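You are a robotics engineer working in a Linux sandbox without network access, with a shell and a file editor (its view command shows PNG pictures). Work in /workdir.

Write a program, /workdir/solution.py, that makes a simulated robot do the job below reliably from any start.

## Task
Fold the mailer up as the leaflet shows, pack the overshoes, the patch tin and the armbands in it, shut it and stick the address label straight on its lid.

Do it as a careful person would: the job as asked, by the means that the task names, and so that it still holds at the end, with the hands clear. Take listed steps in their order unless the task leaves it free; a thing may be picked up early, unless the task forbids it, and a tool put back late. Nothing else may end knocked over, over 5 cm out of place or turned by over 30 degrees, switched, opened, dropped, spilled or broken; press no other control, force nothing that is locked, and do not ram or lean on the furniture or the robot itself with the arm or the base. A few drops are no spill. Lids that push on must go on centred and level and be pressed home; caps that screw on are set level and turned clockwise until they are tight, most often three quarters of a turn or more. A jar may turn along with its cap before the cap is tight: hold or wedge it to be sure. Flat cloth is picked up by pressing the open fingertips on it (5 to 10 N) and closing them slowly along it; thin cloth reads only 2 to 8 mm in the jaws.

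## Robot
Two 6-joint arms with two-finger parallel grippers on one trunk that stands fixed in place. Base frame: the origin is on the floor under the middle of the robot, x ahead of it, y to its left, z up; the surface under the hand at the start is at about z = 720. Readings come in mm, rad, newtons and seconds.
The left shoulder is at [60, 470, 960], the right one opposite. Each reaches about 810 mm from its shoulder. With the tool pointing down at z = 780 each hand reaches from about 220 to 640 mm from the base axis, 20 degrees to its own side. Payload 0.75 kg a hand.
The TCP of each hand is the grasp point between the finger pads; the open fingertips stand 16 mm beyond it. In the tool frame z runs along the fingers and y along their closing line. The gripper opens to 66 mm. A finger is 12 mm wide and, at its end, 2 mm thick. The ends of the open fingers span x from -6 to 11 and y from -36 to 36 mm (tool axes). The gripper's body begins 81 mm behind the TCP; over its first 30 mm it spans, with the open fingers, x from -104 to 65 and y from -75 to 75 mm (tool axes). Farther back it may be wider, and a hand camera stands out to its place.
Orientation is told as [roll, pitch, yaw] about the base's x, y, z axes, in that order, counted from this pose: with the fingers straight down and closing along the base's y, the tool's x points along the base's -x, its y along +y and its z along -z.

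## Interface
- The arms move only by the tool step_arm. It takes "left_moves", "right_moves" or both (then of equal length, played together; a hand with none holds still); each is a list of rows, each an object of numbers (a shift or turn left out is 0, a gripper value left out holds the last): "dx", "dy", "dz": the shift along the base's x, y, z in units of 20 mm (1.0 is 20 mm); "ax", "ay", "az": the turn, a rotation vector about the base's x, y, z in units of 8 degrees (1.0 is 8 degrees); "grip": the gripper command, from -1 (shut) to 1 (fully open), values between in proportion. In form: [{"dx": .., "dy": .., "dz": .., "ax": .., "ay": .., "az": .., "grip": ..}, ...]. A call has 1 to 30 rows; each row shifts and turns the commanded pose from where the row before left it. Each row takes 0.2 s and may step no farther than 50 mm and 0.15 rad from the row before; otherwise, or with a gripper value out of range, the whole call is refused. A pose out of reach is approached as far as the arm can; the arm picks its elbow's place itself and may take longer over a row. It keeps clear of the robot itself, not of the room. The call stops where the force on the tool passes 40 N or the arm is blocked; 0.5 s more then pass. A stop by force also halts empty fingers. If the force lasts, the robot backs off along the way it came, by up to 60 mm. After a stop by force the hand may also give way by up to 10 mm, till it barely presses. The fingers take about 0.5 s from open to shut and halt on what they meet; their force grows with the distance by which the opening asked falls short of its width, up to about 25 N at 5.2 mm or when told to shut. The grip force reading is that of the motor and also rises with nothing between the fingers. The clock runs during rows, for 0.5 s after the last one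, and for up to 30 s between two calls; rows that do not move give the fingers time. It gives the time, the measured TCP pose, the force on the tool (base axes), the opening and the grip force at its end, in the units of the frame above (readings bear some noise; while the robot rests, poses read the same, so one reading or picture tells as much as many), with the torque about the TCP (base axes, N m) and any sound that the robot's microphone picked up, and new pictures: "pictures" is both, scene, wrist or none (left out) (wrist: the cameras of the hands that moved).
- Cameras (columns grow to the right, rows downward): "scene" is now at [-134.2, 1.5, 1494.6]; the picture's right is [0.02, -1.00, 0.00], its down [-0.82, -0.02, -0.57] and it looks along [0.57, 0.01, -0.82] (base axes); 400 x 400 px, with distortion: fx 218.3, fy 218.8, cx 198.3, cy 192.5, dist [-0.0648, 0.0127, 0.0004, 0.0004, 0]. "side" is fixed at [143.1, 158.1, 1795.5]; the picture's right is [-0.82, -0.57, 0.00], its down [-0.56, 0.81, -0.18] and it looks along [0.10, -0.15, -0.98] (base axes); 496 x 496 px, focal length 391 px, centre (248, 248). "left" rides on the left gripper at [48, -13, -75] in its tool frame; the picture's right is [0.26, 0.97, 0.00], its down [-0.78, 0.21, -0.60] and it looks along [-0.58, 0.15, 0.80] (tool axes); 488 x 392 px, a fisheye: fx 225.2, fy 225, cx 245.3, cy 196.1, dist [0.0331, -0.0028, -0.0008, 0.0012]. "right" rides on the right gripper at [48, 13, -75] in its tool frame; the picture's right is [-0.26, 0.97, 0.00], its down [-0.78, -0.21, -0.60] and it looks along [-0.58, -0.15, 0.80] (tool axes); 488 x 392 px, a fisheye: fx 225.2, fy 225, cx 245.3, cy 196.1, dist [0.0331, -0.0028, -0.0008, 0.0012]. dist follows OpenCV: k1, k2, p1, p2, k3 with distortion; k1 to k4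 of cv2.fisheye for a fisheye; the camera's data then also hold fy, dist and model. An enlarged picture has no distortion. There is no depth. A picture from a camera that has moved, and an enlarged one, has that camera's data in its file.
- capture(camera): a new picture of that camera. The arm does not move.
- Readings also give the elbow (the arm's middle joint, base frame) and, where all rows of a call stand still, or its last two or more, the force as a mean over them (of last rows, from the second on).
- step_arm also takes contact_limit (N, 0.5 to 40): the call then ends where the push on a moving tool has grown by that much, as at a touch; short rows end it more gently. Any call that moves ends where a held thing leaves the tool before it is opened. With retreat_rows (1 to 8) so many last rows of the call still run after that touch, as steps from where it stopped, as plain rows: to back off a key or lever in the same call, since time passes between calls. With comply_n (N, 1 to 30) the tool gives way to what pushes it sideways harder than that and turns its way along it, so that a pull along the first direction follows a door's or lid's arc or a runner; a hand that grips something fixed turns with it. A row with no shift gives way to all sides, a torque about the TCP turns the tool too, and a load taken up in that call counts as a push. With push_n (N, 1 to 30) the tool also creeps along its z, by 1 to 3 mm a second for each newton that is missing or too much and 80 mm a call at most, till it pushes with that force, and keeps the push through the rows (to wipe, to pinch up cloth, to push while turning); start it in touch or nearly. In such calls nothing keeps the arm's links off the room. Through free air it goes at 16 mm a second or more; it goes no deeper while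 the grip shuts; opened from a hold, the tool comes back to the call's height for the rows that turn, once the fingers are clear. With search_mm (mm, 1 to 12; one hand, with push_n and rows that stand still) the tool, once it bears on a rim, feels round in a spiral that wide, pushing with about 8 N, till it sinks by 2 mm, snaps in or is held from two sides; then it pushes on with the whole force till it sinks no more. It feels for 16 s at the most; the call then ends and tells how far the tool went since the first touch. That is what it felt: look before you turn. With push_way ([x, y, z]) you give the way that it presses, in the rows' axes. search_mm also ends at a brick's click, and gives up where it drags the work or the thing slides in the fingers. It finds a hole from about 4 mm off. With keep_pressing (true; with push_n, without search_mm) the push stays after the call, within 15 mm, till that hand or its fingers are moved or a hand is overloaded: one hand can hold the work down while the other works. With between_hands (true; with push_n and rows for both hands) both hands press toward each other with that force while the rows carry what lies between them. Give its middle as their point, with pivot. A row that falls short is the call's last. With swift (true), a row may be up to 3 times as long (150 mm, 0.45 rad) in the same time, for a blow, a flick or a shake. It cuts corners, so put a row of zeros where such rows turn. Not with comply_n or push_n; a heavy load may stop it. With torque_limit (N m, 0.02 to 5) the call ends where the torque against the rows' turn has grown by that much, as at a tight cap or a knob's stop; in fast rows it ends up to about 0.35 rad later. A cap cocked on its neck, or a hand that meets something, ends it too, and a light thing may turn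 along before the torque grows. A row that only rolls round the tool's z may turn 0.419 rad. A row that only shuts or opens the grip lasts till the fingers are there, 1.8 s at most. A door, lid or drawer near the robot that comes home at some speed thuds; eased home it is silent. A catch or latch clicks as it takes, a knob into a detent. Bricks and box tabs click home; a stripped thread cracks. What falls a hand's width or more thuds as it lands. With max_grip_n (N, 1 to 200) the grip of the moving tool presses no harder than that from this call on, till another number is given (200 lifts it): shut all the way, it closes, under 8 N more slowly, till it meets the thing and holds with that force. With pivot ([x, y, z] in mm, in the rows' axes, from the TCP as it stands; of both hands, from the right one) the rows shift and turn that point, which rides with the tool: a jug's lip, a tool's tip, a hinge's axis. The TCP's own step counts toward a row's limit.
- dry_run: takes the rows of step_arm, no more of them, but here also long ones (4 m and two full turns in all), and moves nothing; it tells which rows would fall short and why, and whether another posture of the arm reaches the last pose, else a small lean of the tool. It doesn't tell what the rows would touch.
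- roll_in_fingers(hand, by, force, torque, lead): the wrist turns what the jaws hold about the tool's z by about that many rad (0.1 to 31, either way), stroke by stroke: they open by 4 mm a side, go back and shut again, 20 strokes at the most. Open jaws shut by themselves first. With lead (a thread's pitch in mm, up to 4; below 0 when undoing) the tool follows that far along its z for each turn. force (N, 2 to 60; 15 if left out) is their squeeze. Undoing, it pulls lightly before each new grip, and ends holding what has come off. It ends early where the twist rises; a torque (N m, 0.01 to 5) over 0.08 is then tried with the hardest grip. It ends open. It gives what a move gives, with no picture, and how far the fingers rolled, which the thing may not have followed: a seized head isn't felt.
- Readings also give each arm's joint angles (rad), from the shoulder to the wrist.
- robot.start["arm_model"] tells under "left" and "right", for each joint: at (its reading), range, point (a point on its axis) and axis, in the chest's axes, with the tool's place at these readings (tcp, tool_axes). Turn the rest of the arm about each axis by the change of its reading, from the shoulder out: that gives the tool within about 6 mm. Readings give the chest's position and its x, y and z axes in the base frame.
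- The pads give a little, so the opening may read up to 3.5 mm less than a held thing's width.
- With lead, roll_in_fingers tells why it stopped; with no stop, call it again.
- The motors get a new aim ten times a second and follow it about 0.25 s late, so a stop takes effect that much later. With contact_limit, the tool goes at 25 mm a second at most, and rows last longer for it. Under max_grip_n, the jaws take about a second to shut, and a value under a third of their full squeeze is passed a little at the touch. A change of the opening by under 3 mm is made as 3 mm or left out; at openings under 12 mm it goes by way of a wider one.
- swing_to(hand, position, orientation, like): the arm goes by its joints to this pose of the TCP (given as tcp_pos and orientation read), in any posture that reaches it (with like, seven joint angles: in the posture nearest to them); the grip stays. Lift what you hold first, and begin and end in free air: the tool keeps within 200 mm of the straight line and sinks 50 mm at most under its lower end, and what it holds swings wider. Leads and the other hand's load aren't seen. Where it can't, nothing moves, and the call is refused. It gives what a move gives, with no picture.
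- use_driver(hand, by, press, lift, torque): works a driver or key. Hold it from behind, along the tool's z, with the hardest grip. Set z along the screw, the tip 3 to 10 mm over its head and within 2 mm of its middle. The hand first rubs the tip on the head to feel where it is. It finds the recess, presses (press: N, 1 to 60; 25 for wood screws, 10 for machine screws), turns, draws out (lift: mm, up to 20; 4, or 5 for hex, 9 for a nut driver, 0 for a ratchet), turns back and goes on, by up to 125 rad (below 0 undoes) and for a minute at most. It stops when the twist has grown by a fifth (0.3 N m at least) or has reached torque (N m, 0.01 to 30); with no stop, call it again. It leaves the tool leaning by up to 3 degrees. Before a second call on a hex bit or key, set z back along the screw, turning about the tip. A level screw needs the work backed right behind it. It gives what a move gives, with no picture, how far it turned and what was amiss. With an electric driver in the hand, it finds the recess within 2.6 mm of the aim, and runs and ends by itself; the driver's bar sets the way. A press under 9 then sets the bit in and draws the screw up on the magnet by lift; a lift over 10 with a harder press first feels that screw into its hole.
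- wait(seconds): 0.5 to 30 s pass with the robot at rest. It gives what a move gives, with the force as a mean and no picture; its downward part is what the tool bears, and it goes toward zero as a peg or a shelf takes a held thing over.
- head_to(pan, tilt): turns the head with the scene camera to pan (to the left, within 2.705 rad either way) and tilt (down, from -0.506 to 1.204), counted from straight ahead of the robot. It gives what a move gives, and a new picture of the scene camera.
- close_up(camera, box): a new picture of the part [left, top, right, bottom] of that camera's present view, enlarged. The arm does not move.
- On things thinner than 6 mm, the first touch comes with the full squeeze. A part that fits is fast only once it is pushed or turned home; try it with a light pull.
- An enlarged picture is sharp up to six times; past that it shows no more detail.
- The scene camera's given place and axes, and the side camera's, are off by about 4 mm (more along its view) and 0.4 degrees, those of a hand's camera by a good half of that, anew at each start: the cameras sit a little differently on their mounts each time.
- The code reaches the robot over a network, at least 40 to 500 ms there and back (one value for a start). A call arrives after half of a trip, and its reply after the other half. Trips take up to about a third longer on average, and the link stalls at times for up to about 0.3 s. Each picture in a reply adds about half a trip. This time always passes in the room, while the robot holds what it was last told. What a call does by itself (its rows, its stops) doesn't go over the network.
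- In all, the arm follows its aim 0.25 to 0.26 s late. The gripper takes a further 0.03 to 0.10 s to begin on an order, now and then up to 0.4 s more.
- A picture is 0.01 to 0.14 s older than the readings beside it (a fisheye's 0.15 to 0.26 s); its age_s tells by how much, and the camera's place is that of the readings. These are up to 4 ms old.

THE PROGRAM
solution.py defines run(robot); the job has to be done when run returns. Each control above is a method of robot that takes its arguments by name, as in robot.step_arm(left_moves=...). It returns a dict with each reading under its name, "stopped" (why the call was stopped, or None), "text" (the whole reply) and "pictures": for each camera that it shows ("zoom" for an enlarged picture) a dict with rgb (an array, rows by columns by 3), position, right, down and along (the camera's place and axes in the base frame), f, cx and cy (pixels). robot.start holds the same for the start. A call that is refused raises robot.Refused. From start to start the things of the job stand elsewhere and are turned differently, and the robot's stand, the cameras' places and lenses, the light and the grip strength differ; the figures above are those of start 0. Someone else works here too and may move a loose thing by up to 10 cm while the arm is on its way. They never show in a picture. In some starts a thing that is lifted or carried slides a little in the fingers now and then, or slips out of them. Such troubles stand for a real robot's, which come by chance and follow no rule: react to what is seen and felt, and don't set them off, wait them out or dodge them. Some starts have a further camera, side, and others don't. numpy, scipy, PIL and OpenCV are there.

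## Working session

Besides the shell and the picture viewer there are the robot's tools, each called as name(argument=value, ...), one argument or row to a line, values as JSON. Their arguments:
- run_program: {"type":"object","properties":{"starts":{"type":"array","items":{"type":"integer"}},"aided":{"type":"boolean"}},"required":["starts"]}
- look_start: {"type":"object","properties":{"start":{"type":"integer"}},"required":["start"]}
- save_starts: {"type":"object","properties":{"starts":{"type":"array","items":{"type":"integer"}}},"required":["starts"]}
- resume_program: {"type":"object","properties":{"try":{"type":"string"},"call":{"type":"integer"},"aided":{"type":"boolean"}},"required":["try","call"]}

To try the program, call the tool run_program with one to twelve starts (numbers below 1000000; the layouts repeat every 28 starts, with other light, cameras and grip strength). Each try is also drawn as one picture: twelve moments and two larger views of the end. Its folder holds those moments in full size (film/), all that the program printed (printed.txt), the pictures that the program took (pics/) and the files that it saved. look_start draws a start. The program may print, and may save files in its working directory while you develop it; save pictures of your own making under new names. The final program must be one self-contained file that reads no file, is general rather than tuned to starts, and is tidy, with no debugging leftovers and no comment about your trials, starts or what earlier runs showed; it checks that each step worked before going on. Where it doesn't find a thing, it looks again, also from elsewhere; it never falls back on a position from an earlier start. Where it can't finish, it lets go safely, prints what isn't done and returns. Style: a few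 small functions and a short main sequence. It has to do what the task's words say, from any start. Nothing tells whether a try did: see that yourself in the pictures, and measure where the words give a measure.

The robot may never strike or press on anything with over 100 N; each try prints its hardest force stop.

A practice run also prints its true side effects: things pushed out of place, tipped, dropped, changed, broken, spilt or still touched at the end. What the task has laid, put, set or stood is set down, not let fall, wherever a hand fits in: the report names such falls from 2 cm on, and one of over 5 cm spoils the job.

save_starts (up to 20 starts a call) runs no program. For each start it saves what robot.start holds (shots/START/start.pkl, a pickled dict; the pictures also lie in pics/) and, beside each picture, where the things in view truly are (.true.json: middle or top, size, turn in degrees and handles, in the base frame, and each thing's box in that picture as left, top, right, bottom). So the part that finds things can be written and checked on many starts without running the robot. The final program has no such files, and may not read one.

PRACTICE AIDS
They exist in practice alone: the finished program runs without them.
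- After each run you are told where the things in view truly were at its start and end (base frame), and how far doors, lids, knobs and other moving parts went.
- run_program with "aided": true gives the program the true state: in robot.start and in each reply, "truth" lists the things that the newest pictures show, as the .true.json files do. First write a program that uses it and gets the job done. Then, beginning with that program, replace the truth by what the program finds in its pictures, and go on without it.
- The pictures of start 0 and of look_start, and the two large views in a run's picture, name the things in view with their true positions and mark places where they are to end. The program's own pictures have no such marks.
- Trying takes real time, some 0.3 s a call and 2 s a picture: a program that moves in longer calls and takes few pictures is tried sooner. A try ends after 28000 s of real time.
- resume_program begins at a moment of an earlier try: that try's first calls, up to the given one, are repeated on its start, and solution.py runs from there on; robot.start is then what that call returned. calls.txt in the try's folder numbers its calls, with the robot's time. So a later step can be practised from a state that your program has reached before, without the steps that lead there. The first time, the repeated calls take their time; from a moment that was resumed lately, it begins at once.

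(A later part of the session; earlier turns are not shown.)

```bash
cd /workdir; cat src/d_box.py src/e_fold.py
```

```text
# ---------------------------------------------------------------- the mailer's panels

MID = 1.5       # height of the card's middle above the table


def both_halves(half):
    return half + [(-u, v) for u, v in half[::-1]]


def make_panels():
    """Each panel: its parent, a point on its crease, the crease's axis, and its outline as it lies flat."""
    panels = {
        "base": (None, (0, 0), (1, 0), both_halves([(93.3, -54), (93.3, 54)])),
        "front": ("base", (0, -54), (-1, 0), both_halves([(5.2, -107.1), (9.1, -111.1), (11.2, -116.7), (90, -116.7), (90, -54)])),
        "back": ("base", (0, 54), (1, 0), both_halves([(90, 54), (90, 117)])),
        "lid": ("back", (0, 117), (1, 0), both_halves([(82.3, 117), (82.3, 221.5)])),
        "flap": ("lid", (0, 221.5), (1, 0), both_halves([(77.2, 221.5), (77.1, 256.7), (75.6, 263.9), (71.7, 270.1), (64, 276), (55.8, 277.8)]))}
    ear = [(90, 57), (135.5, 57), (139.3, 61.1), (139.3, 98.7), (114.8, 113), (90, 114.7)]
    sides = {
        "front ear": ("front", 90, [(u, -v) for u, v in ear]),
        "back ear": ("back", 90, ear),
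        "wing": ("lid", 82.3, [(82.3, 119), (90.5, 120.6), (99.4, 124.3), (108, 130), (118.2, 139.8), (127.6, 151.5), (135.6, 164),
                               (135.5, 195.5), (82.3, 214.7)]),
        "outer": ("base", 93.3, [(93.3, -55.4), (156.6, -55.4), (156.6, 55.4), (93.3, 55.4)]),
        "top": ("outer", 156.6, [(156.6, -51.2), (163.2, -51), (163.2, 51), (156.6, 51.2)]),
        "inner": ("top", 163.2, [(163.2, -51), (223.5, -48), (223.5, 48), (163.2, 51)])}
    for hand, s in SIDE.items():
        for name, (parent, u, outline) in sides.items():
            panels[f"{hand} {name}"] = (parent if parent in panels else f"{hand} {parent}", (s * u, 0), (0, -s),
                                        [(s * a, b) for a, b in outline])
    return panels


PANELS = make_panels()


def panel_poses(place, angles):
    """For each panel, the frame that takes its flat coordinates (w = 0 on the card's middle) into the room."""
    poses = {"base": (place[0] + place[1] @ vec(0, 0, MID), place[1])}
    for name, (parent, point, axis, _) in PANELS.items():
        if parent:
            p, R = poses[parent]
            fold = turn(np.radians(angles.get(name, 0.0)) * vec(*axis, 0))
            poses[name] = p + R @ (vec(*point, 0) - fold @ vec(*point, 0)), R @ fold
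    return poses


MIRROR = np.diag([1.0, -1.0, 1.0])
OTHER = {"left": "right", "right": "left"}


def spot(rig, hand, point, aim, finger=0, opening=None):
    """Fingertip pose at a point of the mailer, told as for the right hand and mirrored for the left.

    aim is as for tool(), with the lid's direction as azimuth 0; finger (1 or -1) puts that finger's inner edge there."""
    s, (at, B) = SIDE[hand], place_of(*rig.blank)
    R = aim if np.ndim(aim) == 2 else tool(*aim)
    R = rot_z(np.radians(rig.blank[2] + 90)) @ (R if s == 1 else MIRROR @ R @ MIRROR)
    opening = rig.arms[hand].opening if opening is None else opening
    return at + B @ (vec(*point) * [s, 1, 1]) - R[:, 1] * s * finger * opening / 2, R


def arc(radius, angle, behind=0.0):
    """Distance from a crease and height of a point on a panel that has been raised by an angle."""
    a = np.radians(angle)
    return radius * np.cos(a) + behind * np.sin(a), MID + radius * np.sin(a) - behind * np.cos(a)


def on_panel(name, angles, u, v, w=0.0):
    """Point of a right-hand panel in the mailer's frame, and the panel's turn in the axes of an aim."""
    p, R = panel_poses(place_of(0, 0, 0, 0), angles)[name]
    return p + R @ vec(u, v, w), rot_z(-np.pi / 2) @ R @ rot_z(np.pi / 2)


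def shifted(pose, by):
    return pose[0] + by, pose[1]


def pushing(pose, force):
    return pose[0], pose[1], force


def pressing(pose, newtons):
    return pushing(pose, vec(0, 0, -newtons))


def touching(rig, hand, u, v, aim):
    """Pose of shut fingertips that rest on the flat card."""
    p, R = spot(rig, hand, (u, v, 3), aim)
    return p + [0, 0, 5 * abs(R[2, 0]) + 2.5 * abs(R[2, 1])], R


def press(rig, newtons, **poses):
    """Come down on these poses from above and press."""
    rig.move(**{hand: [shifted(pose, vec(0, 0, z)) for z in (22, 5)] for hand, pose in poses.items()})
    rig.move(step=6, free=False, **{hand: [pressing(pose, 2), pressing(pose, newtons)] for hand, pose in poses.items()})


def backed(pose, mm):
    return shifted(pose, -mm * pose[1][:, 2])


def leave(rig, hand, back=0.0, up=0.0):
    """Draw a hand back along its fingers and upward, and take it aside."""
    rig.move(step=15, **{hand: shifted(backed(rig.arms[hand].pose(), back), vec(0, 0, up))})
    rig.swing(**{hand: spot(rig, hand, (265, -40, 200), (0, 0, 60))})


def hold(rig, hand, u, v, aim, newtons=12.0):
    """Press the card to the table with shut fingertips."""
    pose = touching(rig, hand, u, v, aim)
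    rig.grip(**{hand: 0})
    rig.swing(**{hand: shifted(backed(pose, 50), vec(0, 0, 70))})
    press(rig, newtons, **{hand: pose})


def room(rig, place, outline):
    """How far an outline in the mailer's frame stays from the other things on the table."""
    at, B = place_of(*place)
    points = outline @ B[:2, :2].T + at[:2]
    gaps = []
    for x, y, yaw, length, width in rig.obstacles.values():
        off = np.abs((points - [x, y]) @ rot_z(np.radians(yaw))[:2, :2]) - [length / 2, width / 2]
        gaps.append((np.linalg.norm(np.maximum(off, 0), axis=1) + np.minimum(off.max(1), 0)).min())
    return min(gaps)


def best_place(rig, wish, reach, outline):
    """The place near a wished one that leaves an outline most room."""
    def worth(place):
        off = np.abs(place - wish)
        return min(room(rig, place, outline), 30) - 0.25 * off[0] - 0.04 * off[1] - 0.6 * off[2]
    return max((wish + [x, y, yaw] for x in range(reach[0], reach[1] + 1, 6) for y in range(-160, 200, 4) for yaw in (-6, -3, 0, 3, 6)), key=worth)


def firm_point(rig, hand):
    """A point of the flat blank on a hand's own side, well away from its cuts."""
    def depth(point):
        return min(14, max(cv2.pointPolygonTest(np.float32(panel[3]), tuple(point), True) for panel in PANELS.values()))
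    B = place_of(*rig.blank)[1]
    return max(((B.T @ vec(x, -y * SIDE[hand], 0))[:2] for y in (105, 115, 90, 125, 80) for x in (75, 85, 95, 65)), key=depth)


def drag(rig, goal, points, outline):
    """Slide the mailer to a place with the shut fingertips of both hands, set on these points of it."""
    def tips(place):
        at, B = place_of(*place)
        return {hand: (at + B @ vec(*points[hand], 3), tool(0, 0, -90 * s)) for hand, s in SIDE.items()}

    def route(by):
        return np.vstack([np.linspace(rig.blank, by, 5)[1:], np.linspace(by, goal, 5)[1:]])

    middle = (rig.blank + goal) / 2
    turns = (rig.blank[2], middle[2], goal[2])
    by = max((vec(middle[0] + x, middle[1] + y, yaw) for x in (-30, -15, 0, 15, 30) for y in range(-45, 46, 15) for yaw in turns),
             key=lambda by: np.mean([min(room(rig, place, outline), 15) for place in route(by)]) - 0.01 * np.abs(by - middle).sum())
    note('route', goal, [round(room(rig, place, outline)) for place in route(by)])
    rig.grip(left=0, right=0)
    start = tips(rig.blank)
    rig.swing(**{hand: shifted(pose, vec(0, 0, 100)) for hand, pose in start.items()})
    press(rig, 5, **start)
    first = {hand: rig.arms[hand].pose()[0] - start[hand][0] for hand in SIDE}
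    way = [tips(place) for place in route(by)]
    rig.move(step=8, free=False, **{hand: [pressing(w[hand], 5) for w in way] for hand in SIDE})
    for _ in range(2):
        lag = {hand: (way[-1][hand][0] + first[hand] - rig.arms[hand].pose()[0]) * [1, 1, 0] for hand in SIDE}
        if max(np.linalg.norm(d) for d in lag.values()) > 3:
            rig.move(step=5, free=False, **{hand: pressing(shifted(rig.arms[hand].goal, lag[hand]), 5) for hand in SIDE})
    rig.move(step=10, **{hand: [shifted(rig.arms[hand].pose(), vec(0, 0, z)) for z in (3, 100)] for hand in SIDE})
    rig.blank = np.array(goal, float)


def lift(rig, hand, height=40.0):
    """Raise a hand straight up from where it is."""
    rig.move(step=10, **{hand: shifted(rig.arms[hand].pose(), vec(0, 0, height))})


def pry(rig, hand, point, radius, aim, upto=40, force=8.0):
    """Raise a flat panel by pushing its edge toward the other hand. point(d, z) lies d from the crease at height z."""
    def at(d, z):
        return spot(rig, hand, point(d, z), aim, -1)

    other = rig.arms[OTHER[hand]]
    held = other.goal
    push = force * unit((other.pose()[0] - at(radius, 0)[0]) * [1, 1, 0])
    rig.move(**{hand: [at(radius + 8, 30), at(radius + 8, 6)]})
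    rig.move(step=5, free=False, **{
        hand: [pressing(at(radius + 8, 0), 2), pressing(at(radius, 0), 2), pushing(at(radius, 0), push - [0, 0, 1.5])],
        other.hand: [held, held, pushing(held, load(held) - 0.4 * push)]})
    rep(rig,'push',hand,-1)
    rig.move(step=4, free=False, **{hand: [pushing(at(*arc(radius, angle, 2)), push) for angle in range(8, upto + 1, 8)]})
    rig.move(free=False, **{other.hand: held})
# ---------------------------------------------------------------- folding

FLAT = rim(CUT, 8.0)[0][:, :2]


def lay_straight(rig):
    """Turn the flat blank to face the robot, with room for a finger beside its left end."""
    goal = best_place(rig, vec(305, 0, -90), (-24, 24), np.vstack([FLAT, [(-250, -12), (-250, 12), (-185, 165), (-185, 195)]]))
    drag(rig, goal, {hand: firm_point(rig, hand) for hand in SIDE}, FLAT)


def move_ahead(rig):
    """Slide the mailer away from the robot's deck, so that the hands can get at its front."""
    goal = best_place(rig, vec(368, 0, -90), (0, 6), FLAT[np.abs(FLAT[:, 1]) < 120])
    drag(rig, goal, {hand: (125 * s, 0) for hand, s in SIDE.items()}, FLAT[np.abs(FLAT[:, 1]) < 120])


def raise_back_wall(rig):
    """Pry the lid's left wing up, take it in the jaws and stand the back wall up by it."""
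    def left(*args):
        return spot(rig, "left", *args)

    def wing(back, fold, depth=25):
        p, R = on_panel("right wing", {"back": back, "right wing": fold}, 82.3 + depth, 178)
        return left(p, R @ rot_z(np.radians(back / 10)) @ tool(90, 90, 0))

    rig.grip(left=66)
    rig.swing(left=left((145, 180, 70), (90, 12, 0), -1))
    hold(rig, "right", 30, 180, (70, 33, 70))
    look(rig)
    pry(rig, "left", lambda d, z: (82.3 + d, 180, z), 53.3, (90, 12, 0))
    rig.move(left=[left((135, 180, 45), (90, 25, 0), -1), left((152, 180, 15), (90, 55, 0), -1)])
    look(rig)
    rig.move(left=left((148, 178, 4), (90, 55, 0), -1))
    rig.move(step=8, free=False, left=left((104, 178, 3), (90, 55, 0), -1))
    lift(rig, "right")
    hold(rig, "right", 20, -5, (0, 10, -90))
    look(rig)
    rig.move(step=5, free=False, jaws={"left": 14}, left=wing(0, 44))
    rig.grip(left=0)
    rig.move(step=10, free=False, left=[wing(b, 44 - 0.8 * b) for b in range(10, 81, 10)])
    rig.call("wait", seconds=8)
    rig.move(step=10, free=False, left=[wing(65, -10), wing(50, 0)])
    rig.grip(left=25)
    rig.angles["back"] = 38
    rig.move(left=wing(50, 3, 85))
    leave(rig, "left", 20, 30)
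    leave(rig, "right", 20, 80)


def on_wall(rig, wall, angle, u, radius, aim, finger=0):
    """Pose of the left fingertips on the outer face of the front or back wall."""
    v = (54 + radius) * (1 if wall == "back" else -1)
    return spot(rig, "left", on_panel(wall, {wall: angle}, u, v, -5)[0], aim, finger)


def under(radius, angle, below):
    """Distance from a crease and height of a fingertip that bears a raised panel's edge."""
    return vec(*arc(radius, angle)) - (4 - angle / 8, below)


def lift_front_wall(rig):
    """Pry the left front ear up, take it in the jaws and lift the front wall by it."""
    def at(u, v, z, lean):
        return spot(rig, "left", (u, v, z), (90, lean, 0), -1)

    def ear(front, depth=13):
        p, R = on_panel("right front ear", {"front": front, "right front ear": 54}, 90 + depth, -99)
        return spot(rig, "left", p, R @ rot_z(np.radians(-0.6 * front)) @ tool(90, 90, 0))

    rig.grip(left=66)
    rig.swing(left=at(147, -80, 80, 12))
    hold(rig, "right", 20, -80, (90, 25, 0))
    look(rig)
    pry(rig, "left", lambda d, z: (90 + d, -80, z), 49.3, (90, 12, 0), upto=48, force=6)
    rep(rig,'pried','left',-1)
    rig.move(left=[at(140, -80, 48, 22), at(152, -85, 20, 40)])
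    look(rig)
    rig.move(left=at(146, -90, 5, 40))
    rig.move(step=8, free=False, left=at(106, -99, 4, 38))
    lift(rig, "right")
    hold(rig, "right", -8, -5, (100, 33, -100), 14)
    look(rig)
    rig.move(step=5, free=False, jaws={"left": 14}, left=ear(0))
    rig.grip(left=0)
    rep(rig,'pinched','left')
    rig.move(step=6, free=False, left=[ear(a) for a in (12, 24, 36, 48)])
    rig.call("wait", seconds=4)
    rep(rig,'lifted','left')
    rig.grip(left=25)
    rig.angles.update({"front": 22, "left front ear": 25})
    rig.move(left=ear(35, 80))
    look(rig)


def raise_front_wall(rig):
    """Get a finger under the lifted front wall and push it upright."""
    def edge(d, z, opening=None):
        return spot(rig, "left", (42, -54 - d, z), (85, 18, -90), -1, opening)

    rig.grip(left=62)
    rig.swing(left=edge(68, 90))
    rig.move(left=[edge(70, 35), edge(68, 9)])
    rig.move(step=6, free=False, jaws={"left": 40}, left=[edge(*under(63, a, 14), 66 - a / 4) for a in (25, 40, 55, 70, 85, 100)])
    rig.call("wait", seconds=4)
    rep(rig,'up','left',-1)
    rig.move(left=[edge(20, 50), edge(50, 50), edge(50, 90)])
    rig.angles["front"] = 52
    look(rig)


def take_front_wall(rig):
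    """Straddle the front wall and shut the jaws, so that they stand it upright and hold the mailer by it."""
    def at(v, z, opening):
        return spot(rig, "right", (30, v, z), (90, 14, -90), 1, opening)

    rig.grip(right=66)
    rig.swing(right=at(-40, 110, 66))
    rig.move(right=[at(-40, 60, 66), at(-42, 12, 66)])
    rig.move(step=5, free=False, right=pressing(at(-44, 4, 66), 4))
    rig.move(step=3, free=False, jaws={"right": 12}, right=pressing(at(-49, 4, 12), 4))
    rep(rig,'up','right',1)
    rig.grip(right=0)
    rig.move(step=5, free=False, right=pressing(at(-52.5, 4, 3), 10))
    rig.angles["front"] = 90
    rep(rig,'taken','right')


def set_crease(rig, wall, way, last):
    """Push a wall far over and keep it there, so that it will stand upright by itself."""
    arm = rig.arms["left"]
    rig.move(step=10, free=False, left=way)
    rep(rig, 'over', 'left')
    lead = vec(0, 0, -8)
    for _ in range(8):
        rig.move(step=5, free=False, left=shifted(last, lead))
        rig.call("wait", seconds=0.8)
        off = last[0] - arm.pose()[0]
        lead = np.clip(lead + np.clip([0.5, 0.5, 1.5] * off, -7, 7), [-12, -12, -30], [12, 12, 0])
        note(where(rig,'left'),lead)
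    rep(rig, 'held', 'left')
    rig.move(step=8, free=False, left=shifted(arm.pose(), vec(0, 0, 15)))
    rig.move(step=15, free=False, left=way[-3::-1])
    rig.angles[wall] = 86


def crease_back_wall(rig):
    def way():
        return [on_wall(rig, "back", *w) for w in (
            (50, 66, 122, (102, 55, 130)), (75, 66, 115, (113, 52, 143)), (90, 64, 110, (120, 49, 147)), (105, 62, 100, (123, 47, 147)),
            (120, 60, 86, (121, 40, 150)), (133, 58, 70, (119, 37, 153)), (143, 56, 58, (118, 31, 156)))]

    outside = on_wall(rig, "back", 28, 165, 135, (90, 64, 90))
    rig.grip(left=0)
    rig.swing(left=shifted(outside, vec(0, 0, 40)))
    hold(rig, "right", 0, -25, (0, 15, -100))
    look(rig)
    rig.move(step=10, left=[outside, on_wall(rig, "back", 28, 66, 135, (90, 64, 90))])
    rig.move(step=10, free=False, left=way()[:4])
    rig.call("wait", seconds=2)
    rig.move(step=15, left=way()[2::-1])
    lift(rig, "right", 25)
    hold(rig, "right", 160, -16, (30, 40, 75), 14)
    look(rig)
    set_crease(rig, "back", way(), on_wall(rig, "back", 149, 55, 57, (110, 29, 155)))
    leave(rig, "left", 120)
    leave(rig, "right", 20, 80)


# the fingertips' way round an ear: the wall's and the ear's angle, their place on the ear, and their aim
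EAR_WAYS = {
    "back": ((84, -36, 44, 38, (104, 34, 95)), (85, 0, 44, 38, (80, 30, 82)), (86, 35, 43, 34, (75, 29, 88)), (85, 70, 42, 30, (70, 37, 79)),
             (80, 105, 41, 28, (69, 48, 62)), (72, 135, 40, 28, (67, 56, 63)), (67, 158, 40, 28, (67, 59, 60))),
    "front": tuple((tilt, angle, 41, height, (100, 9, 180)) for tilt, angle, height in (
        (84, -36, 38), (85, 0, 34), (86, 35, 30), (85, 70, 28), (80, 105, 28), (72, 135, 28), (67, 158, 28)))}


def on_ear(rig, hand, wall, tilt, angle, radius, height, aim):
    """Pose of the fingertips on the outer face of an ear."""
    name, v = f"right {wall} ear", (54 + height) * (1 if wall == "back" else -1)
    return spot(rig, hand, on_panel(name, {wall: tilt, name: angle}, 90 + radius, v, -6)[0], aim)


def fold_ear(rig, hand, wall):
    """Swing an ear round its crease and keep it there for a while."""
    way = [on_ear(rig, hand, wall, *w) for w in EAR_WAYS[wall]]
    over = [on_ear(rig, hand, wall, tilt, angle, 50, 62, aim) for tilt, angle, _, _, aim in EAR_WAYS[wall][2::-1]]
    rig.swing(**{hand: shifted(over[0], vec(0, 0, 50))})
    rig.move(step=15, **{hand: over + way[:1]})
    rig.move(step=8, free=False, **{hand: way[1:]})
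    rig.call("wait", seconds=6)
    rep(rig,wall+' ear',hand)
    rig.move(step=12, **{hand: way[-2:1:-1] + [shifted(over[0], vec(0, 0, 50))]})
    rig.angles[f"{hand} {wall} ear"] = 90
    look(rig)


def brace(rig, hand):
    """Press the base down with a hand that also keeps the front and back wall from tipping inward."""
    way = [spot(rig, hand, point, (90, 25, -90)) for point in ((60, -52, 140), (32, -40, 55), (25, -27, 20), (25, -15, 12), (25, -15, 5))]
    rig.grip(**{hand: 0})
    rig.swing(**{hand: way[0]})
    rig.move(step=12, **{hand: way[1:3]})
    rig.move(step=4, jaws={hand: 30}, **{hand: way[3]})
    rig.move(step=6, free=False, **{hand: pressing(way[4], 12)})
    return way


def set_walls_upright(rig):
    back = [on_wall(rig, "back", a, u, 108, (112, 60, 121)) for a, u in ((52, 170), (52, 63), (93, 63))]
    front = [on_wall(rig, "front", a, u, 48, (100, 35, 91)) for a, u in ((45, 130), (45, 72), (92, 72))]
    for way in (front, back):
        leave(rig, "left", 20, 30)
        rig.swing(left=shifted(way[0], vec(0, 0, 50)))
        rig.move(step=10, free=False, left=way + way[1::-1])
    rig.angles.update(back=90, front=90)
    look(rig)


def fold_ears(rig):
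    for hand in ("right", "left"):
        way = brace(rig, OTHER[hand])
        look(rig)
        rig.grip(**{hand: 0})
        for wall in EAR_WAYS:
            fold_ear(rig, hand, wall)
        leave(rig, hand, 20, 30)
        rig.move(step=10, jaws={OTHER[hand]: 0}, **{OTHER[hand]: way[3]})
        rig.move(**{OTHER[hand]: way[2::-1]})
        leave(rig, OTHER[hand])
```

```bash
cd /workdir; cat src/f_sides.py src/dev.py src/exp.py
```

```text
def lift_side(rig, hand):
    """Pry the end of a side wall off the table."""
    aim = (90, 12, 0)
    rig.grip(**{hand: 66})
    rig.swing(**{hand: spot(rig, hand, (232, 0, 110), aim, -1)})
    look(rig)
    pry(rig, hand, lambda d, z: (160 + d, 0, z), 63.5, aim, upto=48)
    rig.call("wait", seconds=2)
    rep(rig,'side pried',hand,-1)
    rig.move(**{hand: [spot(rig, hand, point, aim, -1) for point in ((222, 0, 55), (228, 0, 110))]})
    rig.angles.update({hand + " top": 10, hand + " inner": 10})


def on_side(rig, hand, outer, roll, radius, off, lean, opening, lower=0):
    """Pose with the inner fingertip at the underside of a side's inner wall."""
    angles = {"right outer": outer, "right top": roll / 2, "right inner": roll / 2}
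    point = on_panel("right inner", angles, 163.2 + radius, -8, -off)[0] + vec(0.35, 0, -1) * lower
    return spot(rig, hand, point, tool(0, 9, 0) @ DOWN @ tool(90, lean, 180), -1, opening)


def roll_side(rig, hand):
    """Stand an outer wall up, roll the inner wall over the ears, and pinch the two until the tabs click."""
    def go(opening, *way, step=8):
        rig.move(step=step, free=False, jaws={hand: opening}, **{hand: [on_side(rig, hand, *w) for w in way]})
        rep(rig,str(way[-1][:2]),hand,-1)

    start = on_side(rig, hand, 0, 22, 72, 0, 15, 0, 17)
    rig.grip(**{hand: 0})
    rig.swing(**{hand: shifted(start, vec(0, 0, 90))})
    rig.move(**{hand: start})
    go(0, (0, 25, 60, 1, 15, 0, 14), (3, 48, 60, 1, 15, 0, 14), (12, 70, 60, 1, 15, 0, 14), (28, 85, 60, 1, 15, 0, 14), (48, 90, 46, 3, 15, 0))
    go(66, (58, 92, 45, 3, 15, 66), step=3)
    go(66, (75, 95, 44, 2, 12, 66), (90, 102, 43, 2, 10, 66), (92, 120, 43, 2, 6, 66))
    go(32, (92, 138, 43, 2, 3, 46), (91, 155, 44, 2, 0, 32), step=4)
    go(8, (90, 180, 44, 2, 0, 8), step=3)
    rig.grip(**{hand: 0})
    rep(rig,'pinched',hand,-1)
# ---------------------------------------------------------------- development harness
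import pickle, time, traceback, os, copy
np.set_printoptions(precision=1, suppress=True, linewidth=200)
LOG = []; NOTE = []
def note(*a):
    NOTE.append(f"[{BASE + len(LOG)}] " + " ".join(str(x) for x in a))
BASE = 0
class Recorder:
    def __init__(s, robot):
        s._r = robot; s.start = robot.start; s.Refused = robot.Refused
    def __getattr__(s, name):
        def f(**kw):
            t = time.time(); r = getattr(s._r, name)(**kw)
            LOG.append((name, kw, r, time.time() - t))
            extra = [l for l in r['text'].split('\n') if not l.startswith(('left_', 'right_', 'time', 'chest', 'head', 'left joints', 'right joints', 'taken', 'truth')) and 'of its own' not in l]
            if extra or r['stopped']: note('  TEXT', extra, r['stopped'])
            return r
        return f
def dev_save():
    pickle.dump(LOG, open('log.pkl', 'wb')); open('notes.txt', 'w').write('\n'.join(NOTE) + '\n')
def checkpoint(rig, name):
    r = rig.robot; rig.robot = None
    pickle.dump((BASE + len(LOG), rig.__dict__ | {'arms': {h: a.__dict__ for h, a in rig.arms.items()}}), open(f'cp_{name}.pkl', 'wb')); rig.robot = r
    note('CHECKPOINT', name); print('cp', name, BASE + len(LOG))
def restore(robot, run, name):
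    global BASE
    BASE, d = pickle.load(open(f'/workdir/runs/{run}/cp_{name}.pkl', 'rb'))
    rig = Rig.__new__(Rig); rig.__dict__.update(d); rig.robot = robot
    for h, a in d['arms'].items():
        arm = Arm.__new__(Arm); arm.bent = np.zeros(6); arm.__dict__.update(a); rig.arms[h] = arm
    return rig
def dbg(rig, point, half=130, cam='side', tag=''):
    """debug picture; also notes the truth"""
    if cam == 'side':
        pic = rig.side; u, v = project(pic, point); w = max(42, pic['f'] * half / ((point - pic['position']) @ pic['along']))
        u, v = np.clip([u, v], w, 496 - w)
        r = rig.call('close_up', camera='side', box=[int(u - w), int(v - w), int(u + w), int(v + w)])
    else:
        scene_zoom(rig, point, half); r = LOG[-1][2]
    note(tag, truth_line(r))
    return r
def truth_line(r):
    T = r.get('truth') or []
    sh = lambda n: ''.join(w[0].upper() if w in ('left', 'right') else w[:2] for w in n.split()[1:])
    return ' '.join([f"{sh(t['name'])}={t['now']:.0f}" for t in T if 'now' in t and abs(t['now']) > 0.6] + [f"{t['name']}@{t['centre']},{t['yaw']},{t.get('tilt')}" for t in T if t['name'] == 'mailer'])
def true_state(rig, tag=None, half=150):
    """box pose (calibrated frame) and hinge angles from the truth of a side zoom"""
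    r = dbg(rig, vec(*rig.blank[:2], 760), half, tag=tag or '')
    T = {t['name']: t for t in r['truth']}
    piv = {'mailer': (0, 0), 'mailer front wall': (0, -54), 'mailer back wall': (0, 54), 'mailer left outer wall': (-93.3, 0), 'mailer right outer wall': (93.3, 0)}
    have = [n for n in piv if n in T]
    if 'mailer' in T:
        m = T['mailer']
        f = lambda x: np.r_[np.concatenate([(rot_z(np.radians(x[2]))[:2, :2] @ piv[n] + x[:2] - np.array(T[n].get('pivot', T[n]['centre'])[:2])) for n in have]), x[2] - m['yaw']]
        x = least_squares(f, np.r_[m['centre'][:2], m['yaw']]).x
        if not hasattr(rig, 'true_off'): rig.true_off = rig.blank - x; note('true_off', rig.true_off)
        rig.blank = x + rig.true_off
    rig.true_things = getattr(rig, 'true_things', {}) | {t[0]: t for t in true_things(r['truth'])}
    rig.true = getattr(rig, 'true', {}) | {TRUE_NAMES[n[7:]]: t['now'] for n, t in T.items() if 'now' in t}
    return rig.true
TRUE_NAMES = {'front wall': 'front', 'back wall': 'back', 'lid': 'lid', 'tuck flap': 'flap'}
for _h in SIDE:
    for _a, _b in (('front ear',) * 2, ('back ear',) * 2, ('lid wing', 'wing'), ('outer wall', 'outer'), ('wall top', 'top'), ('inner wall', 'inner')):
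        TRUE_NAMES[f'{_h} {_a}'] = f'{_h} {_b}'
PARTS = {'rail': ((-26, -75, -127), (19, 75, -95)), 'd405': ((-112, -23, -152), (-58, 23, -100)), 'mount': ((-58, -15, -166), (-24, 15, -116)),
         'fish': ((33, -24, -104), (61, 24, -80)), 'stalk': ((16, -21, -126), (56, 21, -101)), 'motor': ((-32, -37, -186), (24, 37, -127)), 'wrist': ((-38, -36, -250), (30, 36, -186))}
def _surf(lo, hi, d=12):
    g = np.stack(np.meshgrid(*[np.linspace(a, b, max(2, int((b - a) / d) + 1)) for a, b in zip(lo, hi)], indexing='ij'), -1).reshape(-1, 3)
    return g[((g == lo) | (g == hi)).any(1)]
PART_PTS = {k: _surf(*v) for k, v in PARTS.items()}
def finger_pts(gap, s):
    out = []
    for d in list(np.arange(0, 71, 3.5)) + [82, 95]:
        e = min(d, 68)
        for x in np.linspace(-4.85 - .36 * e, 4.85 + .2 * e, 4):
            for y in (min(.1 * d, 7), 2.5 + .42 * e): out.append((x, s * (gap / 2 + y), -d))
    return np.array(out)
def box_dist(P, lo, hi):
    q = np.abs(P - (np.array(lo) + hi) / 2) - (np.array(hi) - lo) / 2
    return np.linalg.norm(np.maximum(q, 0), axis=-1) + np.minimum(q.max(-1), 0)
def poly_dist(P, poly):
    A = np.array(poly, float); B = np.roll(A, -1, 0); d = B - A
    w = P[:, None, :2] - A; t = np.clip((w * d).sum(-1) / (d * d).sum(-1), 0, 1)
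    e = np.linalg.norm(w - t[..., None] * d, axis=-1).min(1)
    cross = ((A[:, 1] > P[:, None, 1]) != (B[:, 1] > P[:, None, 1])) & (P[:, None, 0] < A[:, 0] + w[..., 1] * d[:, 0] / (d[:, 1] + 1e-9))
    return np.hypot(np.where(cross.sum(1) % 2, 0, e), np.maximum(np.abs(P[:, 2]) - 1.5, 0))
def clearances(poses, gaps, qs=None, panels=None, things=(), fingers=False, only=None, far=30):
    """poses: hand -> fingertip pose. Returns sorted list of (distance, what)"""
    out = []; W = {}
    for h, (p, R) in poses.items():
        W[h] = {k: v @ R.T + p for k, v in PART_PTS.items()}
        W[h]['finger'] = np.vstack([finger_pts(gaps[h], s) for s in (1, -1)]) @ R.T + p
        if qs and qs.get(h) is not None:
            pts = chain(h, qs[h])[2]; d = unit(pts[3] - pts[2]); a = unit(np.cross(d, [0, 0, 1])); b = np.cross(d, a)
            W[h]['fore'] = np.array([pts[2] + t * (pts[3] - pts[2]) + 36 * (i * a + j * b) for t in np.linspace(0, 1, 16) for i, j in ((1, 0), (-1, 0), (0, 1), (0, -1), (.8, .8), (-.8, .8), (.8, -.8), (-.8, -.8))])
    pc = {n: (p + R @ vec(*np.mean(PANELS[n][3], 0), 0), np.linalg.norm(np.array(PANELS[n][3]) - np.mean(PANELS[n][3], 0), axis=1).max()) for n, (p, R) in (panels or {}).items()}
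    for h in (only or poses):
        for k, P in W[h].items():
            m = P.mean(0); rad = np.linalg.norm(P - m, axis=1).max() + far
            if k != 'finger': out.append((P[:, 2].min() - TABLE, f'{h} {k}-table'))
            if m[0] - rad < 182 and m[2] - rad < 835: out.append((box_dist(P, (-400, -700, 800), (182, 700, 835)).min(), f'{h} {k}-deck'))
            for n, c, size, yaw in things:
                if P[:, 2].min() < c[2] + size[2] / 2 + far and np.linalg.norm(m - c) < rad + np.linalg.norm(size) / 2:
                    out.append((box_dist((P - c) @ rot_z(np.radians(yaw)), -np.array(size) / 2, np.array(size) / 2).min(), f'{h} {k}-{n}'))
            if panels and (fingers or k != 'finger'):
                for n, (p, R) in panels.items():
                    if np.linalg.norm(m - pc[n][0]) < rad + pc[n][1]:
                        L = (P - p) @ R; L = L[np.abs(L[:, 2]) < far + 2]
                        if len(L): out.append((poly_dist(L, PANELS[n][3]).min(), f'{h} {k}-{n}'))
            for o, (p, R) in poses.items():
                if o != h and np.linalg.norm(m - p + 125 * R[:, 2]) < rad + 135:
                    L = (P - p) @ R
                    for k2, (lo, hi) in PARTS.items(): out.append((box_dist(L, lo, hi).min(), f'{h} {k}-{o} {k2}'))
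    if len(poses) == 2 and np.linalg.norm(poses['left'][0] - poses['right'][0]) < 200:
        out.append((np.linalg.norm(W['left']['finger'][::3, None] - W['right']['finger'][None, ::3], axis=-1).min(), 'finger-finger'))
    return sorted(out)
def true_things(T):
    out = []
    for t in T:
        if t['name'] in ('overshoes', 'patch tin', 'armbands', 'small order board', 'label feeder'): out.append((t['name'], np.array(t['centre']), t['size'], t['yaw']))
    return out
FINGERS = True
def caller():
    import sys
    f = sys._getframe(2); st = []; sw = f.f_code.co_name == 'swing'
    while f:
        if f.f_code.co_name not in ('_checked', 'move', 'swing', 'run', '<module>', 'settle', 'one', 'f') and 'sol' in f.f_code.co_filename: st.append(f'{f.f_code.co_name}:{f.f_lineno}')
        f = f.f_back
    return '<'.join(st[:2]) + (' swing' if sw else '')
_play = Rig.play
def _checked(self, full, jaws={}):
    worst = {}; who = caller(); paths = {h: [q for q, _ in P] for h, P in full.items()}
    n = len(next(iter(paths.values())))
    for k in sorted(set(list(range(0, n, 2)) + [n - 1])):
        qs = {h: paths[h][k] if h in paths else a.q for h, a in self.arms.items()}
        for d, w in clearances({h: a.pose(qs[h]) for h, a in self.arms.items()}, {h: a.opening + (jaws.get(h, a.opening) - a.opening) * k / n for h, a in self.arms.items()}, qs, panels=panel_poses(place_of(*self.blank), self.angles) if hasattr(self,'angles') and self.blank is not None else None, things=list(getattr(self, 'true_things', {}).values()), only=list(paths), far=8, fingers=who.endswith('swing'))[:3]:
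            if d < 6 and not ('finger-' in w and w.split('-')[1] in ('overshoes', 'patch tin', 'armbands', 'small order board')): worst[w] = min(worst.get(w, 99), round(d))
    for h, P in paths.items():
        m = min(abs(q[4]) for q in P)
        if m < 0.15: worst[h + ' q5'] = round(float(m), 2)
    if worst: note('  CLEAR', who, {k.replace('right','R').replace('left','L'): v for k, v in worst.items()})
    return _play(self, full, jaws)
if globals().get('CHECK', True): Rig.play = _checked
def where(rig, hand, finger=0):
    a = rig.arms[hand]; p, R = a.pose(); at, B = place_of(*rig.blank)
    return B.T @ (p + R[:, 1] * SIDE[hand] * finger * a.gap / 2 - at) * [SIDE[hand], 1, 1]
def rep(rig, tag, hand=None, finger=0, half=170):
    if hand: note(tag, where(rig, hand, finger), rig.arms[hand].force, round(rig.arms[hand].gap, 1))
    return true_state(rig, '     ' if hand else tag, half)
def look(rig, tag='look'):
    rig.angles = true_state(rig, tag, 200)
def find_obstacles(rig):
    rig.obstacles = {n: (c[0], c[1], yaw, size[0], size[1]) for n, c, size, yaw in rig.true_things.values() if n in ('small order board', 'label feeder')}

_joints = Arm.joints
def _joints2(self, pose, near=None):
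    q = _joints(self, pose, near); e = np.degrees(apart(self.pose(q), pose)[1])
    if e > 6: note('  CLEAR', caller(), {self.hand[0].upper() + ' leant': -round(e)})
    return q
Arm.joints = _joints2
def part1(rig):
    find_obstacles(rig); lay_straight(rig); leave(rig,'left'); hold(rig,'right',10,10,(90,10,-90)); lift_side(rig,'left'); lift(rig,'right',60)
    raise_back_wall(rig); look(rig); checkpoint(rig,'raised'); part2(rig)
def part2(rig):
    move_ahead(rig); leave(rig,'left'); look(rig); checkpoint(rig,'dragged')
    lift_front_wall(rig); checkpoint(rig,'lifted'); raise_front_wall(rig); leave(rig,'right',20,80); checkpoint(rig,'front')
    crease_back_wall(rig); look(rig); checkpoint(rig,'back')
    take_front_wall(rig); checkpoint(rig,'taken')
def run(robot):
    robot=Recorder(robot); rig=restore(robot,'045_start9','raised')
    try:
        part2(rig)
    except Exception: print(traceback.format_exc()[-400:])
    finally: dev_save()
```

```bash
cd /workdir; cat src/c_vis.py
```

```text
# ---------------------------------------------------------------- cameras and edges

AXES = ("right", "down", "along")


def project(pic, points):
    """Pixel positions of points."""
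    d = np.asarray(points, float) - pic["position"]
    x, y, z = (d @ pic[k] for k in AXES)
    k = pic.get("dist")
    if pic.get("model") == "fisheye":
        r = np.hypot(x, y) + 1e-9
        t = np.arctan2(r, z)
        s = t * (1 + t**2 * (k[0] + t**2 * (k[1] + t**2 * (k[2] + t**2 * k[3])))) / r
    else:
        z = np.maximum(z, 1e-3)
        r2 = np.minimum((x * x + y * y) / (z * z), 3.0)
        s = (1.0 if k is None else 1 + r2 * (k[0] + r2 * k[1])) / z
    return np.stack([pic["cx"] + pic["f"] * s * x, pic["cy"] + pic.get("fy", pic["f"]) * s * y], -1)


def nudged(pic, by):
    """The same picture with its camera shifted (mm) and turned (degrees)."""
    R = turn(np.radians(by[3:6]))
    return {**pic, "position": pic["position"] + by[:3], **{k: R @ pic[k] for k in AXES}}


def carried(pic, pose):
    """A picture whose camera is given in the frame 'pose', with the camera in the outer frame."""
    return {**pic, "position": pose[0] + pose[1] @ pic["position"], **{k: pose[1] @ pic[k] for k in AXES}}


def inverse(pose):
    return -pose[1].T @ pose[0], pose[1].T


def sample(image, at):
    """Image values at pixel positions; NaN outside."""
    if image.ndim == 3:
        return np.stack([sample(image[..., k], at) for k in range(image.shape[2])], -1)
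    return map_coordinates(image, [at[..., 1], at[..., 0]], order=1, cval=np.nan)


def smooth(pic):
    if "smooth" not in pic:
        pic["smooth"] = cv2.GaussianBlur(pic["rgb"].astype(np.float32), (0, 0), 0.7)
    return pic["smooth"]


def tealness(rgb):
    """About 0.25 on the card, near 0 on grey and black things, about -0.35 on wood."""
    return (rgb[..., 1] - rgb[..., 0]) / (rgb[..., 1] + rgb[..., 0] + 12)


def seek_edges(pic, points, along, outward, reach, score):
    """Search across model edges for the best step in the picture: its place, the direction searched, and success."""
    at = project(pic, points)
    t = project(pic, points + along) - at
    n = unit(np.c_[t[:, 1], -t[:, 0]])
    n *= np.where(((project(pic, points + outward) - at) * n).sum(1) < 0, -1, 1)[:, None]
    s = np.arange(-reach - 3, reach + 3.1, 0.5)
    strip = sample(smooth(pic), at[:, None] + s[:, None] * n[:, None])
    s = s[6:-6]
    step = np.nan_to_num(score(strip[:, :-12], strip[:, 4:-8], strip[:, 8:-4], strip[:, 12:]))
    step *= 1 - 0.4 * np.abs(s) / reach
    best = step.max(1)
    weight = np.maximum(step - 0.6 * best[:, None], 0) * (np.abs(s - s[step.argmax(1), None]) < 2)
    return at + ((weight @ s) / (weight.sum(1) + 1e-9))[:, None] * n, n, best > 1


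def card_to_wood(deep, inner, outer, far):
    return (tealness(inner) - tealness(outer)) / 0.1 * (tealness(deep) > 0.08) * (tealness(far) < -0.12)


def dark_to_light(deep, inner, outer, far):
    return np.linalg.norm(outer - inner, axis=-1) / 10 * (deep.max(-1) < 100) * (outer.max(-1) > inner.max(-1))


def fit_edges(views, guess, spread, reaches, score):
    """Fit parameters to edges. views(x) lists (picture, points, along, outward); spread is the guess's uncertainty.

    Gives the parameters, the square root of their information, and the count of edge points that agree."""
    x = guess = np.array(guess, float)
    for reach in reaches:
        found = [seek_edges(*view, reach, score) for view in views(x)]

        def misfit(x):
            off = [((project(view[0], view[1][ok]) - at[ok]) * n[ok]).sum(1) for view, (at, n, ok) in zip(views(x), found)]
            return np.concatenate(off)

        for _ in range(3):
            off = misfit(x)
            slope = np.stack([(misfit(x + 0.01 * e) - off) / 0.01 for e in np.eye(len(x))], 1)
            weight = 1 / np.sqrt(1 + (off / max(0.5, reach / 5)) ** 2)
            A = np.vstack([slope * weight[:, None], np.diag(1 / np.asarray(spread, float))])
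            x = x - np.linalg.lstsq(A, np.r_[off * weight, (x - guess) / spread], rcond=None)[0]
    return x, np.linalg.qr(slope * weight[:, None], mode="r"), int((np.abs(misfit(x)) < 1).sum())


def top_view(pic, xs, ys, z):
    """The picture as seen from above on a level plane, indexed [x, y]."""
    x, y = np.meshgrid(xs, ys, indexing="ij")
    return sample(smooth(pic), project(pic, np.stack([x, y, np.full_like(x, z)], -1)))


def scene_zoom(rig, point, half):
    """An enlarged picture of the head's camera around a point, with its calibrated pose."""
    whole = rig.scene
    u, v = project(whole, point)
    size = whole["rgb"].shape[0]
    w = np.clip(whole["f"] * half / ((point - whole["position"]) @ whole["along"]), size / 12, size / 2)
    u, v = np.clip([u, v], w, size - w)
    box = [int(round(k)) for k in (u - w, v - w, u + w, v + w)]
    return nudged(rig.call("close_up", camera="scene", box=box)["pictures"]["zoom"], rig.scene_error)


def hand_picture(rig, hand):
    """A picture of a hand's camera, with the camera given from the fingertips in tool axes."""
    reply = rig.call("wait", seconds=0.5)
    pic = rig.call("capture", camera=hand)["pictures"][hand]
    R = Rotation.from_euler("xyz", reply[hand + "_orientation"]).as_matrix() @ DOWN
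    return carried(pic, inverse((reply[hand + "_tcp_pos"] + R @ TIP, R)))


def hand_look(rig, hand):
    """A picture of a hand's camera, with its calibrated pose."""
    arm = rig.arms[hand]
    pic = nudged(hand_picture(rig, hand), arm.mount)
    return carried(pic, arm.pose())


# ---------------------------------------------------------------- the flat blank, and calibration on it

SHEET = 722.0   # height at which the flat card's edges show
HALF_CUT = [(0, -106), (5.2, -107.1), (9.1, -111.1), (11.2, -116.7), (90, -116.7), (92, -114.5), (114.7, -113),
            (139.3, -98.6), (139.3, -61.1), (135.5, -57), (156.7, -55.4), (156.8, -51.2), (223.4, -48), (223.5, -39),
            (226.4, -36.5), (226.4, -20), (223.5, -17), (223.5, 17), (226.4, 20), (226.4, 36.5), (223.5, 39),
            (223.4, 48), (156.8, 51.2), (156.7, 55.4), (135.5, 57), (139.3, 61.1), (139.3, 98.8), (114.8, 113),
            (91.7, 114.7), (90.5, 120.6), (99.4, 124.3), (108, 130), (118.2, 139.8), (127.6, 151.5), (135.6, 164),
            (135.5, 195.5), (82.8, 214.7), (82.6, 221.6), (77.2, 222), (77.1, 256.7), (75.6, 263.9), (71.7, 270.1),
            (64, 276), (55.8, 277.8)]
CUT = np.array(HALF_CUT + [(-u, v) for u, v in HALF_CUT[:0:-1]], float)
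SLOTS = [np.array([(84.1, 17.1), (84.1, 39.5), (88.8, 39.5), (88.8, 17.1)]) * [a, b] for a in (1, -1) for b in (1, -1)]


def place_of(x, y, yaw, z=TABLE):
    """Frame of the mailer: u to its right, v toward the lid, w up from the table; yaw in degrees."""
    return vec(x, y, z), rot_z(np.radians(yaw))


def rim(polygon, step=4.0, hole=False):
    """Points along a flat polygon's sides, with the sides' directions and outward normals."""
    after = np.roll(polygon, -1, 0)
    sense = np.sign((polygon[:, 0] * after[:, 1] - after[:, 0] * polygon[:, 1]).sum()) * (-1 if hole else 1)
    rows = []
    for a, b in zip(polygon, after):
        n, t = int(np.linalg.norm(b - a) / step), unit(b - a)
        rows += [[(*(a + (k + 0.5) / n * (b - a)), 0), (*t, 0), (t[1] * sense, -t[0] * sense, 0)] for k in range(n)]
    return np.array(rows).transpose(1, 0, 2)


def put(edges, pose):
    return edges[0] @ pose[1].T + pose[0], edges[1] @ pose[1].T, edges[2] @ pose[1].T


BLANK_EDGES = np.concatenate([rim(CUT)] + [rim(slot, hole=True) for slot in SLOTS], 1)


def finger_edges(gap):
    """The three straight outlines of each finger that its camera sees, from the fingertips."""
    lines = [((4.87, 2.5, 0), (8.2, 16.8, -40), (1, 1, 0)), ((4.87, 0, 0), (-9.7, 0, 0), (0, -1, 1)),
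             ((-4.84, 0, 0), (-17.9, 4.9, -50), (-1, -1, 0))]
    rows = [np.array([vec(*a) + t * vec(*d) + [0, gap / 2, 0], unit(vec(*d)), unit(vec(*n))]) * [1, s, 1]
            for s in (1, -1) for a, d, n in lines for t in np.linspace(0.15, 0.9, 7)]
    return np.array(rows).transpose(1, 0, 2)


def search_blank(pic):
    """Rough place of the flat blank in a picture, and how well it fits."""
    xs, ys = np.arange(-100.0, 900, 5), np.arange(-700.0, 700, 5)
    teal = np.nan_to_num(tealness(top_view(pic, xs, ys, SHEET)))
    votes = ((teal > 0.08) * 1.0 - (teal < -0.12)).astype(np.float32)
    best = (-np.inf,)
    for yaw in range(-180, 180, 3):
        shape = np.zeros((129, 129), np.uint8)
        corners = CUT @ rot_z(np.radians(yaw))[:2, :2].T / 5 + 64
        cv2.fillPoly(shape, [np.round(corners[:, ::-1] * 16).astype(np.int32)], 1, shift=4)
        pattern = 2.0 * shape - cv2.dilate(shape, np.ones((7, 7), np.uint8))
        match = cv2.matchTemplate(votes, pattern.astype(np.float32), cv2.TM_CCORR) / np.abs(pattern).sum()
        i, j = np.unravel_index(match.argmax(), match.shape)
        best = max(best, (match[i, j], xs[i + 64], ys[j + 64], yaw))
    return vec(*best[1:]), best[0]


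def fit_blank(pics, guess, reaches=(10, 5, 3)):
    def views(x):
        return [(pic, *put(BLANK_EDGES, place_of(*x, SHEET))) for pic in pics]
    x, _, count = fit_edges(views, guess, [20, 20, 8], reaches, card_to_wood)
    return x, count


def camera_on_blank(pics, blank, spread, reaches):
    """Pose of a camera in the blank's frame, from its pictures of the blank, and that pose's weight."""
    pics = [carried(pic, inverse(place_of(*blank, SHEET))) for pic in pics]
    x, weight, count = fit_edges(lambda x: [(nudged(pic, x), *BLANK_EDGES) for pic in pics], np.zeros(6), spread,
                                 reaches, card_to_wood)
    return (nudged(pics[0], x), weight) if count > 70 else None


def camera_misfit(pic, blank, seen):
    pic = carried(pic, inverse(place_of(*blank, SHEET)))
    axes, seen_axes = (np.stack([p[k] for k in AXES], 1) for p in (pic, seen[0]))
    off = np.r_[pic["position"] - seen[0]["position"], np.degrees(turn_of(axes @ seen_axes.T))]
    noise = np.diag([0.3, 0.3, 0.3, 0.1, 0.1, 0.1]) ** 2 + np.linalg.inv(seen[1].T @ seen[1] + 1e-6 * np.eye(6))
    return np.linalg.solve(np.linalg.cholesky(noise), off)


def solve_errors(rig, blank, scene_pics, shots):
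    """One fit of the blank's place and of the errors of both arms and all cameras. shots: (hand, q, gap, picture)."""
    scene = camera_on_blank(scene_pics, blank, [8, 8, 8, 0.8, 0.8, 0.8], (6, 3, 3))
    seen, mounts = [], {}
    for hand, arm in rig.arms.items():
        own = [(q, gap, pic) for h, q, gap, pic in shots if h == hand]
        mounts[hand] = fit_edges(lambda x: [(nudged(pic, x), *finger_edges(gap)) for _, gap, pic in own], np.zeros(6),
                                 [4, 4, 4, 0.3, 0.3, 0.3], (14, 6, 3), dark_to_light)[:2]
        for q, _, pic in own:
            fit = camera_on_blank([carried(nudged(pic, mounts[hand][0]), arm.pose(q))], blank, [15, 15, 15, 5, 5, 5],
                                  (40, 25, 12, 6, 3, 3))
            if fit:
                seen.append((hand, q, pic, fit))
    if scene is None or any(sum(s[0] == hand for s in seen) < 4 for hand in SIDE):
        return None
    spread = np.r_[[30, 30, 10], [4, 4, 4, 0.4, 0.4, 0.4], ([1.5, 1, 1, 4, 3, 3] + [4] * 3 + [0.5] * 3 + [3] * 3 + [0.3] * 3) * 2]
    start = np.r_[blank, np.zeros(42)]

    def misfit(x):
        out = [(x - start) / spread, camera_misfit(nudged(scene_pics[0], x[3:9]), x[:3], scene)]
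        for k, (hand, arm) in enumerate(rig.arms.items()):
            arm.set_errors(x[9 + 18 * k:27 + 18 * k])
            out.append(mounts[hand][1] @ (arm.mount - mounts[hand][0]) / 2)
        for hand, q, pic, fit in seen:
            arm = rig.arms[hand]
            out.append(camera_misfit(carried(nudged(pic, arm.mount), arm.pose(q)), x[:3], fit))
        return np.concatenate(out)

    x = least_squares(misfit, start, x_scale=spread, max_nfev=8).x
    x = least_squares(misfit, x, x_scale=spread, loss="soft_l1", f_scale=2, max_nfev=8).x
    left_over = np.sqrt(np.mean(misfit(x)[len(x):] ** 2))
    rig.scene_error = x[3:9]
    note("calibration", len(seen), round(left_over, 2), x[:9], "\n", x[9:27], "\n", x[27:])
    return x[:3] if left_over < 3 else None


REST = {"left": (vec(270, 470, 960), tool()), "right": (vec(270, -470, 960), tool())}
# fingertips from the blank's middle (x, y to the hand's own side, z), and the tool's azimuth, lean and yaw
SURVEY = [((70, 170, 170), (0, 0, 0)), ((40, 130, 130), (110, 35, 60)), ((30, 90, 110), (70, 22, 110)),
          ((60, 150, 120), (120, 45, 140)), ((110, 130, 150), (10, 30, 40)), ((90, 100, 120), (60, 20, -30)),
          ((40, 170, 200), (60, 0, 70))]


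def calibrate(rig):
    """Find the blank and take the arms' and cameras' errors from pictures of it."""
    rig.swing(**REST)
    rig.scene = rig.call("head_to", pan=0.0, tilt=1.0)["pictures"]["scene"]
    rig.scene_error = np.zeros(6)
    blank, match = search_blank(scene_zoom(rig, vec(380, 0, TABLE), 480))
    note("search", blank, match)
    at, R = place_of(*blank)
    blank, _ = fit_blank([scene_zoom(rig, at + R @ vec(0, 80, 0), 290)], blank)
    tiles = [scene_zoom(rig, at + R @ vec(u, v, 0), 150) for u, v in ((-120, 10), (120, 10), (0, 190))]
    shots = []
    for hand, s in SIDE.items():
        for (x, y, z), (toward, lean, yaw) in SURVEY:
            goal = vec(320 + x, 0.5 * blank[1] - s * y, TABLE + z), tool(s * toward, lean, s * yaw)
            if rig.arms[hand].solve(*goal) is not None:
                rig.swing(**{hand: goal})
                pic = hand_picture(rig, hand)
                shots.append((hand, rig.arms[hand].q, rig.arms[hand].gap, pic))
        rig.swing(**{hand: REST[hand]})
    blank = solve_errors(rig, blank, tiles, shots)
    for arm in rig.arms.values():
        arm.goal = arm.pose()
    return blank
```

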